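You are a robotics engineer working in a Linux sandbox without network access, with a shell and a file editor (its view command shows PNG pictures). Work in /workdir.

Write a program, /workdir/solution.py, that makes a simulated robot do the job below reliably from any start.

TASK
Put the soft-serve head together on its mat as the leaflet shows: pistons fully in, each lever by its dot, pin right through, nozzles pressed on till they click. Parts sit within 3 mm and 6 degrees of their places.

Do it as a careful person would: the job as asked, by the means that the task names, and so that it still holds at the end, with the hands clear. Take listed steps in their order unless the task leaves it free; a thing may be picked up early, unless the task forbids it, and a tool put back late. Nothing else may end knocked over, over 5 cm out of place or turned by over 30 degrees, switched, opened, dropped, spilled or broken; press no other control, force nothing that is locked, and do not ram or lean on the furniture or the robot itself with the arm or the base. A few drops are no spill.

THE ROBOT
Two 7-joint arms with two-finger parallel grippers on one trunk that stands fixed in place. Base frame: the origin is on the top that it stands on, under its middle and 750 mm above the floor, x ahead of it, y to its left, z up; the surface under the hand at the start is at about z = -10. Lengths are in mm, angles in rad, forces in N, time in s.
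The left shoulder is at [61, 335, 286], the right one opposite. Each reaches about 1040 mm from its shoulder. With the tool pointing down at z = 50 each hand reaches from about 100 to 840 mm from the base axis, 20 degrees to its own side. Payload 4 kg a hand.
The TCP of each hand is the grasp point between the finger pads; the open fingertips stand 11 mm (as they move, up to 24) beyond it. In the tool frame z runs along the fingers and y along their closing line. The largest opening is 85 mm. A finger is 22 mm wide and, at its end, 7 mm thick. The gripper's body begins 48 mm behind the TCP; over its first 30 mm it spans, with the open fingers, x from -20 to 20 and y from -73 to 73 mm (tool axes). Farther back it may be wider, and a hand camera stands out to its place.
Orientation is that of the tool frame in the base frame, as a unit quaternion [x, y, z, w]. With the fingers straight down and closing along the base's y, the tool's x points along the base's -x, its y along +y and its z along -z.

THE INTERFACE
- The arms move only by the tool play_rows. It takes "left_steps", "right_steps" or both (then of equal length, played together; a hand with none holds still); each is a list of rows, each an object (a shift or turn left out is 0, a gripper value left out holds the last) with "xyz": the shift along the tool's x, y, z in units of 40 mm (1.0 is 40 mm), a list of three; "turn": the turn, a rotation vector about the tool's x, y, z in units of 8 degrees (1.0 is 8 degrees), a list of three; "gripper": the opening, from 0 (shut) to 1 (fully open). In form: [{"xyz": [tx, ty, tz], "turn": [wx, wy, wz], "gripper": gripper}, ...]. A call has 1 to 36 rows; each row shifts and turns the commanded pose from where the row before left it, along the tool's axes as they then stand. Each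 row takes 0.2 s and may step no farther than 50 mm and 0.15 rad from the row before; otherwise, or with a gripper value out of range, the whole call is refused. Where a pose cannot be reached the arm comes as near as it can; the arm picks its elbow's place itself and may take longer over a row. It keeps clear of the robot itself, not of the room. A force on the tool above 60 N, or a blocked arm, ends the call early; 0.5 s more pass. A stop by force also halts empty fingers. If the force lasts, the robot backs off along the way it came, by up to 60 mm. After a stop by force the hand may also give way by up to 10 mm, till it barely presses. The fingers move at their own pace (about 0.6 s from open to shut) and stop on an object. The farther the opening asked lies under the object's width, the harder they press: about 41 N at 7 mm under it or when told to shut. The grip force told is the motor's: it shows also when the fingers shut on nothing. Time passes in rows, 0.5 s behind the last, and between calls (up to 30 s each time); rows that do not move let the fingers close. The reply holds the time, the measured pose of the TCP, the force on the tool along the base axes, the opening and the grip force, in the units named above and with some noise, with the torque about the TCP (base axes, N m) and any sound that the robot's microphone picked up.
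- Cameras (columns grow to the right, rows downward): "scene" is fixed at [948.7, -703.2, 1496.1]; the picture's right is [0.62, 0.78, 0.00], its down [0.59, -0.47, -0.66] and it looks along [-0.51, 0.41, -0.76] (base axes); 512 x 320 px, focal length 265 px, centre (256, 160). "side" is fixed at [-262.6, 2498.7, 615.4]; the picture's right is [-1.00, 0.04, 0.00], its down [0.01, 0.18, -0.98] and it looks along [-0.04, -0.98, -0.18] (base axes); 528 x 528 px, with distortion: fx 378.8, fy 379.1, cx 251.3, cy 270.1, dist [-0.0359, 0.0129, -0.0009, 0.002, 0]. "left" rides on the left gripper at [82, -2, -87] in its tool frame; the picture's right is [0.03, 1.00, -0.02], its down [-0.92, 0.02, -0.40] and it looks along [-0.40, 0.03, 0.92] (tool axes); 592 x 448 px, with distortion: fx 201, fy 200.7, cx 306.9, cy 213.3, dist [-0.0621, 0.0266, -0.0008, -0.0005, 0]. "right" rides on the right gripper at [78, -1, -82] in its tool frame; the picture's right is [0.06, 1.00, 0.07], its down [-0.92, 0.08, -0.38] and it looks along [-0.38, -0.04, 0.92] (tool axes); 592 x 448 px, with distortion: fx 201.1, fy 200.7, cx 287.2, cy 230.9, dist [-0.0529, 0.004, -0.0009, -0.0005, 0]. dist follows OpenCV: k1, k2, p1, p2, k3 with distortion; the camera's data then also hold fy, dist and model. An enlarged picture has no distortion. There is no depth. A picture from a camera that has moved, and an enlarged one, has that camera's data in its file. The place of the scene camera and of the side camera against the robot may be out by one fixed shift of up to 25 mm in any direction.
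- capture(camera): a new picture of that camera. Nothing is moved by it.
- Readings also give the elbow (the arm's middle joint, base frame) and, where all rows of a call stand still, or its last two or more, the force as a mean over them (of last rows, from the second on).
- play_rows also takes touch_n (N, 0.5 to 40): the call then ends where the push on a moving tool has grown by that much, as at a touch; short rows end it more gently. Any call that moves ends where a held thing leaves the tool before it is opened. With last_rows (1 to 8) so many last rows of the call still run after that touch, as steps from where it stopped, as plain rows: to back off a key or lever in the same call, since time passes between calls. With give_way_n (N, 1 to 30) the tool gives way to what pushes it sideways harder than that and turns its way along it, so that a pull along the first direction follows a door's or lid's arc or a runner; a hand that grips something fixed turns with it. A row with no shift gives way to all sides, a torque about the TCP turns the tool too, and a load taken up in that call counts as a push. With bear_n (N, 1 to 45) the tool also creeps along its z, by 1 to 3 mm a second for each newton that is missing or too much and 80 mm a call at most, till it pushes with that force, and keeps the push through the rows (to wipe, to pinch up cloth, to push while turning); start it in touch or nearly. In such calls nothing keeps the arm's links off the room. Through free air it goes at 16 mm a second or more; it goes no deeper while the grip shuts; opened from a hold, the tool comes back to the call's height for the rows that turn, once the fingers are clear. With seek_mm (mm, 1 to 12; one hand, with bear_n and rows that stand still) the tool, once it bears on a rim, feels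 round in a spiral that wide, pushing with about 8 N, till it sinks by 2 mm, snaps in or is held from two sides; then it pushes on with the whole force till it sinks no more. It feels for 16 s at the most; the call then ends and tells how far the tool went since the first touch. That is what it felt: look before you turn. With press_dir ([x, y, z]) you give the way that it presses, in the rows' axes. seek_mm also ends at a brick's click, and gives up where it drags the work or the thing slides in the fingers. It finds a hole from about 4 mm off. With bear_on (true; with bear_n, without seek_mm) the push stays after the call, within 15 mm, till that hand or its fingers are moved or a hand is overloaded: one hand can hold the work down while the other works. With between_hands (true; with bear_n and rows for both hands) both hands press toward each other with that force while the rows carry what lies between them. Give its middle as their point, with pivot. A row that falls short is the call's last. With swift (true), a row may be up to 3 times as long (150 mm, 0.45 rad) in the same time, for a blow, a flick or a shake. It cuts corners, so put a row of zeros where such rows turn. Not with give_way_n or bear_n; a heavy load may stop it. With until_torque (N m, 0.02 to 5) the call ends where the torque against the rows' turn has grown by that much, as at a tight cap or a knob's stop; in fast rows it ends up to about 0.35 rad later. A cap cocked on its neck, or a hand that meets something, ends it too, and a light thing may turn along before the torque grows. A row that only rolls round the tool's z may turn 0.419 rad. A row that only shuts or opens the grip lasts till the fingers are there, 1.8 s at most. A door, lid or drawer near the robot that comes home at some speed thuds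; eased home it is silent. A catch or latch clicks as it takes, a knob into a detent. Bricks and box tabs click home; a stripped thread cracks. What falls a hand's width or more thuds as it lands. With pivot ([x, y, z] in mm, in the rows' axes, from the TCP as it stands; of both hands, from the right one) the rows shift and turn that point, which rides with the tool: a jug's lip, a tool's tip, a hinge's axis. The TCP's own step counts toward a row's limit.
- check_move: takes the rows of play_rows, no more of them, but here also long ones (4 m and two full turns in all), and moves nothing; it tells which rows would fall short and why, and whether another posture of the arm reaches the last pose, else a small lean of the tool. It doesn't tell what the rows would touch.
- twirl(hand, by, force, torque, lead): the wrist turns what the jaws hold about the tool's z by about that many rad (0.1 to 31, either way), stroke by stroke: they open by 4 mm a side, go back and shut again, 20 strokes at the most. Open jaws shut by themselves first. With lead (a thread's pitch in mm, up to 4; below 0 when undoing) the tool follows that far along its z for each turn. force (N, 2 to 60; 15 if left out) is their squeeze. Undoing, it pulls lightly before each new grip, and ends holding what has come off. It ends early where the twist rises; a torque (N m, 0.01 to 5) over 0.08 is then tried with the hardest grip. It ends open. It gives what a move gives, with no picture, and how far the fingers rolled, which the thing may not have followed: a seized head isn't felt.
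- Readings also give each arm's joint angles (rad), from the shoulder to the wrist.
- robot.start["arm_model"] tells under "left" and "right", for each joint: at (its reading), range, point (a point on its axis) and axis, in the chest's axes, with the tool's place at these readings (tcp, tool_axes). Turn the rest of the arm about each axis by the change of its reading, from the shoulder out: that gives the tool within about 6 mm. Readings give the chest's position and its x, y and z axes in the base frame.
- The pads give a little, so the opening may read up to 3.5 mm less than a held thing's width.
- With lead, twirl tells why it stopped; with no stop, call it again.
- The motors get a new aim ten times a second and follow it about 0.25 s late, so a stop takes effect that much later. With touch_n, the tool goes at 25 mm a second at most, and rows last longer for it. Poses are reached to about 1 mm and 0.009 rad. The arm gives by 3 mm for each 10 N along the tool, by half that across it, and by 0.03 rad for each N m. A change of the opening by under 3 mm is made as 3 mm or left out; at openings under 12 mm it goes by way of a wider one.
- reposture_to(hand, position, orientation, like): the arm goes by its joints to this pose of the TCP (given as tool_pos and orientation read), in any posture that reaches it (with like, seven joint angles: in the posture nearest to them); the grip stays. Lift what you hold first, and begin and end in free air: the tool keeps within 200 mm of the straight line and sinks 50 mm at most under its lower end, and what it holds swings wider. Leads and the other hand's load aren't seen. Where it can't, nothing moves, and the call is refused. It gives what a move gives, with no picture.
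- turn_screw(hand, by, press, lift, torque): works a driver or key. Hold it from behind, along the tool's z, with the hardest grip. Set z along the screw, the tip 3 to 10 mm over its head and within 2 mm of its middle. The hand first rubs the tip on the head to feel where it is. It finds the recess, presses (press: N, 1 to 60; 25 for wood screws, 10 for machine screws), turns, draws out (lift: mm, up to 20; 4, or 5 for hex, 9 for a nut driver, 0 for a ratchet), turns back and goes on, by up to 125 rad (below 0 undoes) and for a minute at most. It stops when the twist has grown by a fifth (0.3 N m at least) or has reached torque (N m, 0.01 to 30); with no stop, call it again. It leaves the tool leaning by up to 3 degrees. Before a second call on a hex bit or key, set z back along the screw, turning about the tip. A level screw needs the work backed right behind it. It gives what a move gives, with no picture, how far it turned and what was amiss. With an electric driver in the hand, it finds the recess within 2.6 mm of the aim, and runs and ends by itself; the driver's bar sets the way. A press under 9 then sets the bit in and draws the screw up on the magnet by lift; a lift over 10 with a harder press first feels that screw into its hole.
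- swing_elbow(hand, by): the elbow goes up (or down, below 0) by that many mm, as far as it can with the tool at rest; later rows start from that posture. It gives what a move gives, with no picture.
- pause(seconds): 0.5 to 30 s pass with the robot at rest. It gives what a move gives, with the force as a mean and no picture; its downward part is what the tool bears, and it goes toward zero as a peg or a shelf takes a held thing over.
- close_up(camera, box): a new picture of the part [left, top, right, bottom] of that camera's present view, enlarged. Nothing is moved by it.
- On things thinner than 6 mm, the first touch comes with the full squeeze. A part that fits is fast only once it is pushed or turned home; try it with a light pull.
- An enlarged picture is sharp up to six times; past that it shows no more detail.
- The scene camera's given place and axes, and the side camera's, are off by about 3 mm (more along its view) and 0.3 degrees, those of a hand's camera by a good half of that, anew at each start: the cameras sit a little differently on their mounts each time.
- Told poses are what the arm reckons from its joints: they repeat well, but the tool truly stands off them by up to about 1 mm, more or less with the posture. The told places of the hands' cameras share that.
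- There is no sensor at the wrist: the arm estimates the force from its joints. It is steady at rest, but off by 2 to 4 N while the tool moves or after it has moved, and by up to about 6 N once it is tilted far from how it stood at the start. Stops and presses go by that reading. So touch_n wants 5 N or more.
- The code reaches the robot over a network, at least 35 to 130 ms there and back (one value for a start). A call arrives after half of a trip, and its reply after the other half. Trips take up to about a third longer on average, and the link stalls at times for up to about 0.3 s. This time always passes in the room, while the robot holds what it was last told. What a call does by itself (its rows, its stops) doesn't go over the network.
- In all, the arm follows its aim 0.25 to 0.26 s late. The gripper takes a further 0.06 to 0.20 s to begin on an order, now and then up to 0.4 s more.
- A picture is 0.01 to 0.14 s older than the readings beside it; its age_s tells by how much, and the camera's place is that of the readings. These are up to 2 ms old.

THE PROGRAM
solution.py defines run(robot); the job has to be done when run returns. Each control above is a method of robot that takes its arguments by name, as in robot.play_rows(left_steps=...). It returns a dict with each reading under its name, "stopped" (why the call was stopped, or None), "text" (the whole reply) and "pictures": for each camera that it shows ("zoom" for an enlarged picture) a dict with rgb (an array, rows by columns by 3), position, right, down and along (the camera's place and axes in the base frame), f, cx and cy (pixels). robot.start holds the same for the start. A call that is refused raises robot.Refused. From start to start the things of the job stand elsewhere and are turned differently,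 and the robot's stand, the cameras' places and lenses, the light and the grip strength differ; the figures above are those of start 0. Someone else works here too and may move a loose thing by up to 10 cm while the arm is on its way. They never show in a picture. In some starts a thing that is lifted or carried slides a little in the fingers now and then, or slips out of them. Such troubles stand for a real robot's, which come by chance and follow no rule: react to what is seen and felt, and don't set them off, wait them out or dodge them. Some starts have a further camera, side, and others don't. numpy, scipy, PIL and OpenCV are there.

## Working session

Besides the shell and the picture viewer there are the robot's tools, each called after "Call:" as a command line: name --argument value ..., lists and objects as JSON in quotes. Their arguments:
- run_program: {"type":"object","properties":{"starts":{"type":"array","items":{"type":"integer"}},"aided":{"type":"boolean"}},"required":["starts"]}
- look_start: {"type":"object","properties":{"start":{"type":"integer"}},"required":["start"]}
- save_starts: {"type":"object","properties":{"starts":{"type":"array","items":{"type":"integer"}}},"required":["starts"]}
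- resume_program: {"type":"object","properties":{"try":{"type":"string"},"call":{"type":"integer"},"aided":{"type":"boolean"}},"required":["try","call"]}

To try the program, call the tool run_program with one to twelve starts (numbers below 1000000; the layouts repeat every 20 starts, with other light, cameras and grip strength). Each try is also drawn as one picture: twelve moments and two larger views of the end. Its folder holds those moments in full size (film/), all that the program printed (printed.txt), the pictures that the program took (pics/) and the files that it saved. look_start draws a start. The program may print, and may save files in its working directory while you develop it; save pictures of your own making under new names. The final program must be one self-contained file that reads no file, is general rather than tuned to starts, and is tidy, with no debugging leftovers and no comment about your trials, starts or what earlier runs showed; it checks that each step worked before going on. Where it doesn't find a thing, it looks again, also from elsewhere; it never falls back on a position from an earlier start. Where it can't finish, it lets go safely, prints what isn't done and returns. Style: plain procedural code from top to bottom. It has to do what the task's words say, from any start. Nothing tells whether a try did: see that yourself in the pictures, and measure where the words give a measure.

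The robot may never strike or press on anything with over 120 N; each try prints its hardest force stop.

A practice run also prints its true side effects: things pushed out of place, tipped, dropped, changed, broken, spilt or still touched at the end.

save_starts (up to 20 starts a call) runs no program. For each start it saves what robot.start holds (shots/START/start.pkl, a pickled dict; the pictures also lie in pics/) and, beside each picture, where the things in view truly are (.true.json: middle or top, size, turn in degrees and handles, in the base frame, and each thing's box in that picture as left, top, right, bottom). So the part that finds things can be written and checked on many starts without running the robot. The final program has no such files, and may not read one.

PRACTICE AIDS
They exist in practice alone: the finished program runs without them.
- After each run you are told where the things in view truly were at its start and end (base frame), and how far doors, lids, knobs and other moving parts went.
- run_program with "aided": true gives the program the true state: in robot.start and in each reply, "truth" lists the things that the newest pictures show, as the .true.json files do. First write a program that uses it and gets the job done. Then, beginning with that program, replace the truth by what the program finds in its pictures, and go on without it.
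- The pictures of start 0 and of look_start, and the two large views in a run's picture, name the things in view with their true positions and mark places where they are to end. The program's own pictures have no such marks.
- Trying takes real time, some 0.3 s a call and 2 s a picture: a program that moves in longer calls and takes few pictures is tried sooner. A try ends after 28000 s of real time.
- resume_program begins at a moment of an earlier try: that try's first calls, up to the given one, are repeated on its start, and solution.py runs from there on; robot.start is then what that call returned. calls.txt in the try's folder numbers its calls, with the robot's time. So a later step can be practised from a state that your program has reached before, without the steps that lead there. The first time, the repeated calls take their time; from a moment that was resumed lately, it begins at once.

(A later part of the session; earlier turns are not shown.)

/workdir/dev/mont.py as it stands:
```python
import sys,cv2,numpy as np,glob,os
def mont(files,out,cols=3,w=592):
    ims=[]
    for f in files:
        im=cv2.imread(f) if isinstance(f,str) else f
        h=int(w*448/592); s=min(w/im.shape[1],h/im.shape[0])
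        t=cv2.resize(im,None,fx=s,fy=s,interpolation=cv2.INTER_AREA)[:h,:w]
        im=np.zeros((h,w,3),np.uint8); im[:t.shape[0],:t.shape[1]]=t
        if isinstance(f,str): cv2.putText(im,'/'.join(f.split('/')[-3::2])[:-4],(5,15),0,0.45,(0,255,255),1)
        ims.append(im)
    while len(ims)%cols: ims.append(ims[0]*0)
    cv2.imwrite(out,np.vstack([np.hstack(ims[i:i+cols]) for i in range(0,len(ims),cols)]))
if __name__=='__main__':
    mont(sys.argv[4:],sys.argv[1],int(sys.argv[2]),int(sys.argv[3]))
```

Call:
run_program --starts '[1]' --aided true

```text
start 1: the program ran to its end; ended at 73 s after 58 calls; force stops 0; side effects: none; picture: runs/009_start1/film.png
truly, at the start (base frame, mm): piston middle [608.0, 169.0, 25.0], turned 161.0 degrees; piston middle [542.0, 191.0, 25.0], turned 161.0 degrees; piston middle [476.0, 213.0, 25.0], turned 161.0 degrees; pivot pin middle [573.0, 286.0, 25.0], turned -109.0 degrees; brown lever middle [445.0, -389.0, 14.0], turned -14.0 degrees; yellow lever middle [645.0, -474.0, 16.0], turned -118.0 degrees; pink lever middle [578.0, -493.0, 57.0], turned 147.0 degrees; air bleed stopper middle [471.0, -455.0, 25.0], turned 33.0 degrees; air bleed stopper middle [591.0, -421.0, 25.0], turned -22.0 degrees; star nozzle middle [652.0, -351.0, 26.0], turned -99.0 degrees; star nozzle middle [586.0, -340.0, 26.0], turned 167.0 degrees; star nozzle middle [513.0, -325.0, 26.0], turned 79.0 degrees; lever drying board middle [570.0, -399.0, 18.0], turned 77.0 degrees; soft-serve head leaflet middle [267.0, -54.0, 132.0], turned 99.0 degrees; piston drying board middle [552.0, 222.0, 13.0], turned 71.0 degrees; dispenser block middle [551.0, -119.0, 38.0], turned 1.0 degrees
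truly, at the end (base frame, mm): piston middle [608.0, 169.0, 25.0], turned 161.0 degrees; piston middle [550.0, -118.0, 28.0], turned 1.0 degrees; piston middle [476.0, 213.0, 25.0], turned 161.0 degrees; pivot pin middle [573.0, 286.0, 25.0], turned -109.0 degrees; brown lever middle [445.0, -389.0, 14.0], turned -14.0 degrees; yellow lever middle [645.0, -474.0, 16.0], turned -118.0 degrees; pink lever middle [578.0, -493.0, 57.0], turned 147.0 degrees; air bleed stopper middle [471.0, -455.0, 25.0], turned 33.0 degrees; air bleed stopper middle [591.0, -421.0, 25.0], turned -22.0 degrees; star nozzle middle [652.0, -351.0, 26.0], turned -99.0 degrees; star nozzle middle [586.0, -340.0, 26.0], turned 167.0 degrees; star nozzle middle [513.0, -325.0, 26.0], turned 79.0 degrees; dispenser block middle [551.0, -139.0, 38.0], turned 1.0 degrees; rubber bar mat middle [551.0, -99.0, 3.0], turned 91.0 degrees; lever drying board middle [570.0, -399.0, 18.0], turned 77.0 degrees; soft-serve head leaflet middle [267.0, -54.0, 132.0], turned 99.0 degrees
small [ 0.4 -0.9  0.4] [0. 0. 0.]
small [-0.2  0.5  0. ] [0. 0. 0.]
small [ 0.1 -0.2  0. ] [0. 0. 0.]
small [ 0.  -0.1 -0.1] [0. 0. 0.]
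small [ 0.  -0.1  0. ] [0. 0. 0.]
small [ 0.  -0.1  0. ] [0. 0. 0.]
[556.29 232.49  25.  ]
20.0 [-0.2  3.  -2.3]
P [0. 0. 0.] [0. 0. 0.] B [0. 0. 0.] [0. 0. 0.]
P [0. 0. 0.] [0. 0. 0.] B [0. 0. 0.] [0. 0. 0.]
8 [-0.01 -7.68  0.14] [0.4 1.  0. ] {} [[551.0, -119.0, 38.0]]
16 [  0.34 -16.49   0.24] [1.  1.6 0.7] {} [[551.0, -119.0, 38.0]]
24 [  0.01 -23.58  -0.16] [0.9 0.9 0.2] {} [[551.0, -119.0, 38.0]]
32 [ -0.34 -32.38   0.04] [ 1.   1.6 -1.8] {} [[551.0, -119.0, 38.0]]
40 [ -0.47 -39.78   0.44] [ 2.   1.9 -1.5] {} [[551.0, -119.0, 38.0]]
48 [  0.59 -47.9   -0.66] [ 1.5  2.5 -2. ] {} [[551.0, -119.0, 38.0]]
56 [  0.15 -55.79   0.54] [ 2.2  2.3 -1.4] {} [[551.0, -119.0, 38.0]]
64 [ -0.1  -64.19  -0.06] [ 2.   2.1 -1.9] {} [[551.0, -119.0, 38.0]]
72 [  0.93 -68.7   -0.36] [0.5 7.  0.5] {} [[551.0, -119.0, 38.0]]
80 [  0.77 -77.5   -0.46] [0.7 9.5 1.1] {} [[552.0, -128.0, 38.0]]
88 [  0.27 -89.    -0.56] [2.6 6.5 2. ] {} [[551.0, -139.0, 38.0]]
```

```bash
cd /workdir; d=$(ls -d runs/* | tail -1); head -8 $d/printed.txt; python3 dev/mont.py v/a.png 3 480 $(ls $d/pics/*zoom.png | sed -n '1p;3p;4p')
```

```text
small [ 0.4 -0.9  0.4] [0. 0. 0.]
small [-0.2  0.5  0. ] [0. 0. 0.]
small [ 0.1 -0.2  0. ] [0. 0. 0.]
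small [ 0.  -0.1 -0.1] [0. 0. 0.]
small [ 0.  -0.1  0. ] [0. 0. 0.]
small [ 0.  -0.1  0. ] [0. 0. 0.]
[556.29 232.49  25.  ]
20.0 [-0.2  3.  -2.3]
```

View /workdir/v/a.png

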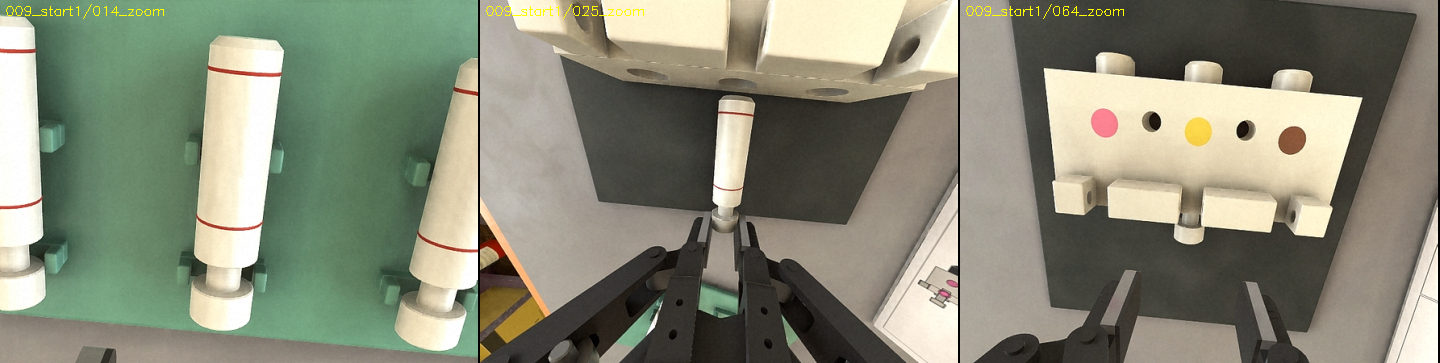

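```bash
cd /workdir && ls -la . src dev runs && wc -l src/*.py && cat src/10_geometry.py src/20_shapes.py
```

```text
.:
total 72
drwxr-xr-x  9 agent agent  4096 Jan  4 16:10 .
drwxr-xr-x 22 root  root   4096 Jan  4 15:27 ..
drwxr-xr-x  2 agent agent  4096 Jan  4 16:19 dev
drwxr-xr-x  2 agent agent  4096 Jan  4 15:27 pics
drwxr-xr-x 10 agent agent  4096 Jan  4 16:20 runs
drwxr-xr-x 31 agent agent  4096 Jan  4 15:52 shots
-rw-r--r--  1 agent agent 32034 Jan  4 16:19 solution.py
drwxr-xr-x  2 agent agent  4096 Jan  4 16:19 src
drwxr-xr-x  3 agent agent  4096 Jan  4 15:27 start0
-rw-r--r--  1 agent agent   617 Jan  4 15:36 tools_list.py
drwxr-xr-x  2 agent agent  4096 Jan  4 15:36 v

dev:
total 101124
drwxr-xr-x 2 agent agent     4096 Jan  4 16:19 .
drwxr-xr-x 9 agent agent     4096 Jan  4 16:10 ..
-rw-r--r-- 1 agent agent     4432 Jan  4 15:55 base.py
-rw-r--r-- 1 agent agent 12832826 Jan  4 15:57 blk1.pkl
-rw-r--r-- 1 agent agent     1689 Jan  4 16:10 cal.pkl
-rw-r--r-- 1 agent agent     2467 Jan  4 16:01 e1.py
-rw-r--r-- 1 agent agent 44918877 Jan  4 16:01 g1.pkl
-rw-r--r-- 1 agent agent 45720784 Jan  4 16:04 g18.pkl
-rw-r--r-- 1 agent agent      876 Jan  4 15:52 k0.py
-rw-r--r-- 1 agent agent     5188 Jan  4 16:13 meas.py
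-rw-r--r-- 1 agent agent     3485 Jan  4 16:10 meas2.py
-rw-r--r-- 1 agent agent     2296 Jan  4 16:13 meas3.py
-rw-r--r-- 1 agent agent      722 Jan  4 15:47 mont.py
-rw-r--r-- 1 agent agent     1286 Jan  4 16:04 ortho.py
-rw-r--r-- 1 agent agent      347 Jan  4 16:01 sh.py
-rw-r--r-- 1 agent agent      747 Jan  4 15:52 tl.py
-rw-r--r-- 1 agent agent     2298 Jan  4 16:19 x1.py
-rw-r--r-- 1 agent agent      596 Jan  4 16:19 xcommon.py

runs:
total 40
drwxr-xr-x 10 agent agent 4096 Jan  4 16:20 .
drwxr-xr-x  9 agent agent 4096 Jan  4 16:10 ..
drwxr-xr-x  4 agent agent 4096 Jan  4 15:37 002_start1
drwxr-xr-x  4 agent agent 4096 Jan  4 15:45 003_start1
drwxr-xr-x  4 agent agent 4096 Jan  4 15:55 005_start1
drwxr-xr-x  4 agent agent 4096 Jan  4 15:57 006_start1
drwxr-xr-x  4 agent agent 4096 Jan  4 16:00 007_start1
drwxr-xr-x  4 agent agent 4096 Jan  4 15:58 007_start18
drwxr-xr-x  4 agent agent 4096 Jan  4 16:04 008_start18
drwxr-xr-x  4 agent agent 4096 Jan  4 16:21 009_start1

src:
total 44
drwxr-xr-x 2 agent agent  4096 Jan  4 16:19 .
drwxr-xr-x 9 agent agent  4096 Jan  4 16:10 ..
-rw-r--r-- 1 agent agent  8159 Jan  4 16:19 10_geometry.py
-rw-r--r-- 1 agent agent  4470 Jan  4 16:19 20_shapes.py
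-rw-r--r-- 1 agent agent  6026 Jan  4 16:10 30_vision.py
-rw-r--r-- 1 agent agent 10485 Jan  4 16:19 40_arms.py
  207 src/10_geometry.py
   95 src/20_shapes.py
  128 src/30_vision.py
  239 src/40_arms.py
  669 total
"""Puts the soft-serve head together: pistons, nozzles, stoppers, levers and pin.

Things are found by fitting the edges of their shapes to the hand cameras' pictures.
Lengths are in mm. A pose is a 4 x 4 matrix in the base frame.
"""
import functools
import itertools
from types import SimpleNamespace as Record

import cv2
import numpy as np
from scipy.spatial.transform import Rotation

X, Y, Z = np.eye(3)
DEG = np.pi / 180


# ---------------------------------------------------------------- poses

def norm(v):
    return np.linalg.norm(v, axis=-1)


def unit(v):
    v = np.asarray(v, float)
    return v / np.maximum(norm(v), 1e-9)[..., None]


def dot(a, b):
    return (a * b).sum(-1)


def turn(vector):
    return Rotation.from_rotvec(vector).as_matrix()


def turn_between(a, b):
    """Rotation vector, in base axes, that turns pose a like pose b."""
    return Rotation.from_matrix(b[:3, :3] @ a[:3, :3].T).as_rotvec()


def frame(origin=(0, 0, 0), axes=np.eye(3)):
    pose = np.eye(4)
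    pose[:3, :3], pose[:3, 3] = axes, origin
    return pose


def axes_along(z, x):
    """Axes with the given z whose x lies as near as it can to the given one."""
    z = unit(z)
    y = np.cross(z, x)
    y = unit(y if norm(y) > 1e-6 else np.cross(z, np.roll(x, 1)))
    return np.stack([np.cross(y, z), y, z], 1)


def inverse(pose):
    return frame(-pose[:3, :3].T @ pose[:3, 3], pose[:3, :3].T)


def apply(pose, points):
    return np.asarray(points, float) @ pose[:3, :3].T + pose[:3, 3]


def shifted(pose, shift):
    return frame(pose[:3, 3] + shift, pose[:3, :3])


def turned(pose, vector, pivot):
    return frame(pivot, turn(vector)) @ shifted(pose, -pivot)


def heading(angle):
    return np.array([np.cos(angle), np.sin(angle), 0.0])


# ---------------------------------------------------------------- shapes

def shape(edges=(), walls=(), hulls=(), skin=()):
    """A shape is known by samples.

    edges: place, direction and the normals of the two faces that meet there.
    walls: centre, axis, radius and taper of round surfaces.
    hulls: the planes of convex pieces.  skin: points all over it.
    """
    hulls = list(hulls)
    return Record(edges=np.reshape(edges, (-1, 12)), walls=np.reshape(walls, (-1, 8)),
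                  hulls=hulls, skin=np.reshape(skin, (-1, 3)),
                  planes=np.vstack(hulls + [np.zeros((0, 4))]),
                  firsts=np.cumsum([0] + [len(hull) for hull in hulls])[:-1])


def join(pieces):
    return shape(np.vstack([p.edges for p in pieces]), np.vstack([p.walls for p in pieces]),
                 [hull for p in pieces for hull in p.hulls], np.vstack([p.skin for p in pieces]))


def placed(form, pose, scale=1.0):
    """The shape scaled about its origin and then moved to a pose."""
    axes, origin = pose[:3, :3], pose[:3, 3]
    edges = (form.edges.reshape(-1, 3) @ axes.T).reshape(-1, 12)
    edges[:, :3] = scale * edges[:, :3] + origin
    walls = np.c_[apply(pose, scale * form.walls[:, :3]), form.walls[:, 3:6] @ axes.T,
                  scale * form.walls[:, 6], form.walls[:, 7]]
    hulls = [np.c_[h[:, :3] @ axes.T, scale * h[:, 3] + h[:, :3] @ axes.T @ origin]
             for h in form.hulls]
    return shape(edges, walls, hulls, apply(pose, scale * form.skin))


def fractions(length, spacing):
    count = max(1, int(length / spacing + 0.37))
    return (np.arange(count)[:, None] + 0.5) / count


def spokes(count):
    angles = 2 * np.pi * np.arange(count) / count
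    return np.c_[np.cos(angles), np.sin(angles), np.zeros(count)]


def box(xs, ys, zs, spacing=2.5):
    spans = np.sort(np.array([xs, ys, zs], float), axis=1)
    sizes, axes = spans[:, 1] - spans[:, 0], np.eye(3)
    edges = []
    for (a, b, c), i, j in itertools.product([(0, 1, 2), (1, 2, 0), (2, 0, 1)], (0, 1), (0, 1)):
        along = spans[a, 0] + sizes[a] * fractions(sizes[a], spacing)
        points = along * axes[a] + spans[b, i] * axes[b] + spans[c, j] * axes[c]
        rest = np.r_[axes[a], (2 * i - 1) * axes[b], (2 * j - 1) * axes[c]]
        edges.append(np.c_[points, np.tile(rest, (len(points), 1))])
    ticks = [np.linspace(*span, 2 + int(size / spacing / 1.5)) for span, size in zip(spans, sizes)]
    grid = np.stack(np.meshgrid(*ticks), -1).reshape(-1, 3)
    skin = grid[((grid == spans[:, 0]) | (grid == spans[:, 1])).any(1)]
    hull = np.c_[np.r_[-axes, axes], np.r_[-spans[:, 0], spans[:, 1]]]
    return shape(np.vstack(edges), hulls=[hull], skin=skin)


def circle(centre, normal, radius):
    """A dot or the mouth of a hole on a flat face."""
    out = spokes(20)
    up = np.tile(Z, (20, 1))
    flat = shape(np.c_[radius * out, np.cross(Z, out), up, up])
    return placed(flat, frame(centre, axes_along(normal, X)))


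def lathe(profile, spacing=2.0):
    """A round body about z, from (z, radius) pairs with z rising."""
    profile = np.array(profile, float)
    closed = np.r_[[[profile[0, 0], 0]], profile, [[profile[-1, 0], 0]]]
    runs = unit(np.diff(closed, axis=0))
    out, sides = spokes(24), spokes(12)
    edges, walls, hulls, skin = [], [], [], [closed[[0, -1], :1] * Z]
    for (z, radius), below, above in zip(profile, runs, runs[1:]):
        edges.append(np.c_[radius * out + z * Z, np.cross(Z, out),
                           below[0] * out - below[1] * Z, above[0] * out - above[1] * Z])
        skin.append(radius * out + z * Z)
    for (z0, r0), (z1, r1) in zip(profile, profile[1:]):
        if z1 > z0:
            taper = (r1 - r0) / (z1 - z0)
            for z in z0 + (z1 - z0) * fractions(z1 - z0, spacing)[:, 0]:
                walls.append([0, 0, z, 0, 0, 1, r0 + taper * (z - z0), taper])
            for z in z0 + (z1 - z0) * fractions(z1 - z0, 2 * spacing)[:, 0]:
                skin.append((r0 + taper * (z - z0)) * sides + z * Z)
            mantle = np.c_[sides - taper * Z, np.full(12, 0.98 * r0 - taper * z0)]
            hulls.append(np.r_[mantle / np.hypot(1, taper), [[0, 0, -1, -z0], [0, 0, 1, z1]]])
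    return shape(np.vstack(edges), walls, hulls, np.vstack(skin))


def distance_to(form, pose, points):
    """How far points lie outside a shape, at least; below 0 they are inside."""
    heights = apply(inverse(pose), points) @ form.planes[:, :3].T - form.planes[:, 3]
    return np.maximum.reduceat(heights, form.firsts, axis=1).min(1)


def hides(form, pose, eye, points):
    """Which of the points the shape hides from the eye."""
    into = inverse(pose)
    normals, offsets = form.planes[:, :3], form.planes[:, 3] - 0.4
    near = apply(into, points) @ normals.T - offsets
    far = apply(into, eye) @ normals.T - offsets
    crossing = near / (near - far + 1e-9)
    enters = np.maximum.reduceat(np.where(near > far, crossing, 0), form.firsts, axis=1)
    leaves = np.minimum.reduceat(np.where(near > far, 1, crossing), form.firsts, axis=1)
    return (np.maximum(enters, 0) < np.minimum(leaves, 1)).any(1)


def outline(form, pose, eye):
    """Places, directions and weights of a shape's edges as seen from the eye."""
    eye = apply(inverse(pose), eye)
    edges, walls = form.edges, form.walls
    view = unit(eye - edges[:, :3])
    first, second = dot(view, edges[:, 6:9]), dot(view, edges[:, 9:])
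    flatness = dot(edges[:, 6:9], edges[:, 9:])
    crease = np.where(flatness > 0.999, first > 0.2, np.where(flatness < 0.5, 0.4, 0.1))
    weights = np.where(np.minimum(first, second) > 0, crease, np.maximum(first, second) > 0)
    centre, axis, radius, taper = walls[:, :3], walls[:, 3:6], walls[:, 6:7], walls[:, 7:]
    height = dot(eye - centre, axis)[:, None]
    across = eye - centre - height * axis
    cosine = (radius + taper * height) / np.maximum(norm(across)[:, None], 1e-6)
    sine = np.sqrt(np.maximum(1 - cosine ** 2, 0))
    points, directions, weights = [edges[:, :3]], [edges[:, 3:6]], [weights]
    for side in (-1, 1):
        out = cosine * unit(across) + side * sine * np.cross(axis, unit(across))
        points.append(centre + radius * out)
        directions.append(axis + taper * out)
        weights.append(1.0 * (sine[:, 0] > 0.1))
    return (apply(pose, np.vstack(points)), np.vstack(directions) @ pose[:3, :3].T,
            np.concatenate(weights))


# ---------------------------------------------------------------- the things, at nominal size
# Block: x runs along the row of bores, y from the spouts to the bores' mouths, z up from its foot.
# Parts: z runs from the end that goes in first (a lever: from its hub's foot) to the outer end.

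STATIONS = (-52, 0, 52)
COLOURS = ("brown", "yellow", "pink")


def block_shape():
    pieces = [box((-83, 83), (-36, 36), (0, 48), 3)]
    for side in (-1, 1):
        pieces.append(circle((26 * side, -15, 48), Z, 5.2))
        for inner, outer in ((6.6, 45.4), (58.6, 74.9)):
            pieces += [box((inner * side, outer * side), (18.2, 35.9), (48, 67.7)),
                       circle((inner * side, 28, 59), -side * X, 3.6),
                       circle((outer * side, 28, 59), side * X, 3.6)]
    spout = lathe([(0, 11), (10, 11), (12, 9)])
    for x in STATIONS:
        pieces += [circle((x, -12, 48.1), Z, 7.5), circle((x, 36, 24), Y, 11.5),
                   circle((x, -48, 24), -Y, 6.5),
                   placed(spout, frame((x, -36, 24), axes_along(-Y, X)))]
    return join(pieces)


def lever_shape():
    return join([box((-5.8, 5.8), (-11.9, 15.9), (0.1, 21.9)), box((-5.8, 5.8), (16, 25.8), (7, 18.9)),
                 box((-5.8, 5.8), (18, 26), (-13, 7)), box((-4, 4), (20, 24), (-17, -16)),
                 circle((5.8, 4, 11), X, 4.2), circle((-5.8, 4, 11), -X, 4.2),
                 lathe([(22, 4), (33, 4), (33, 6.8), (37, 8.5), (71.2, 8.5), (75, 6)])])


def piston_shape():
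    body = lathe([(0, 8.5), (2.5, 11), (69.7, 11), (69.7, 6), (81.3, 6), (81.3, 11), (93, 11),
                  (94, 10)])
    return join([body] + [shape(lathe([(z - 0.5, 11), (z + 0.5, 11)]).edges) for z in (9, 56)])


def lever_board_shape():
    pieces = [box((-130, 130), (-110, 110), (0, 9.5), 3.5), box((-60, 60), (-95, -71), (9.5, 32))]
    for x in (-75, 0, 75):
        pieces += [box((x - 12, x + 12), (-28, -2), (9.5, 30)), box((x - 15, x + 15), (55, 75), (9.5, 13))]
        for side in (-1, 1):
            pieces += [box((x + 6.7 * side, x + 12 * side), (-28, -2), (30, 40)),
                       box((x + 15.5 * side, x + 19.5 * side), (55, 75), (9.5, 25))]
    return join(pieces)


def piston_board_shape():
    pieces = [box((-130, 130), (-100, 100), (0, 9.5), 3.5)]
    for x, y, side in itertools.product((-75, 0, 75), (-22, -66), (-1, 1)):
        pieces.append(box((x + 11.4 * side, x + 15.7 * side), (y - 4, y + 4), (9.5, 26)))
    for x, side in itertools.product((-50, 50), (-1, 1)):
        pieces.append(box((x - 4, x + 4), (72 + 3.5 * side, 72 + 9.6 * side), (9.5, 29.5)))
    return join(pieces)


def leaflet_shape():
    """The sheet on its stand: it faces along x, with the middle of its foot at the origin."""
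    return placed(box((-3, 0), (-210, 210), (0, 297), 10), frame(axes=turn(-27 * DEG * Y)))


SHAPES = {
    "block": block_shape(),
    "piston": piston_shape(),
    "nozzle": join([lathe([(0, 15), (18, 15), (23, 9)]), circle((0, 0, 0), -Z, 11.5)]),
    "stopper": lathe([(0, 3.6), (2, 4.75), (19.3, 4.75), (19.3, 8), (33.4, 8), (34.9, 6.5)], 1.2),
    "lever": lever_shape(),
    "pin": lathe([(0, 0.6), (6, 2.8), (154, 2.8), (154, 8), (169, 8), (170, 7)]),
    "lever board": lever_board_shape(),
    "piston board": piston_board_shape(),
    "leaflet": leaflet_shape(),
}


def fingertip(gap):
    """How far the fingertips stand beyond the TCP at an opening."""
    return np.sqrt(57.15 ** 2 - (gap / 2 - 4.9) ** 2) - 32.6


@functools.cache
def gripper_shape(gap):
    half, tip = gap / 2, fingertip(gap)
    pieces = [box((-20, 20), (-42, 42), (-95, -48), 8), lathe([(-230, 42), (-150, 39), (-92, 39)], 8),
              box((-55, -30), (-18, 18), (-122, -78), 8), box((62, 102), (-25, 25), (-120, -76), 8),
              box((30, 70), (-15, 15), (-128, -98), 8), box((30, 74), (-48, 48), (-165, -132), 8)]
    for side in (-1, 1):
        pieces += [box((-11, 11), (side * half, side * (half + 7.5)), (tip - 38, tip)),
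                   box((-8, 8), (side * (half + 7), side * (half + 13.5)), (tip - 40, tip - 6), 4),
                   box((-14, 14), (side * half, side * (half + 16)), (tip - 60, tip - 37), 4),
                   box((-14, 14), (side * (half + 14), side * (half + 34)), (-60, tip - 43), 4),
                   box((-20, 20), (side * 8, side * (half + 14)), (-80, tip - 58), 6),
                   box((-14, 14), (side * 40, side * (62 + 0.3 * half)), (-95, -38), 6)]
    return join(pieces)
```

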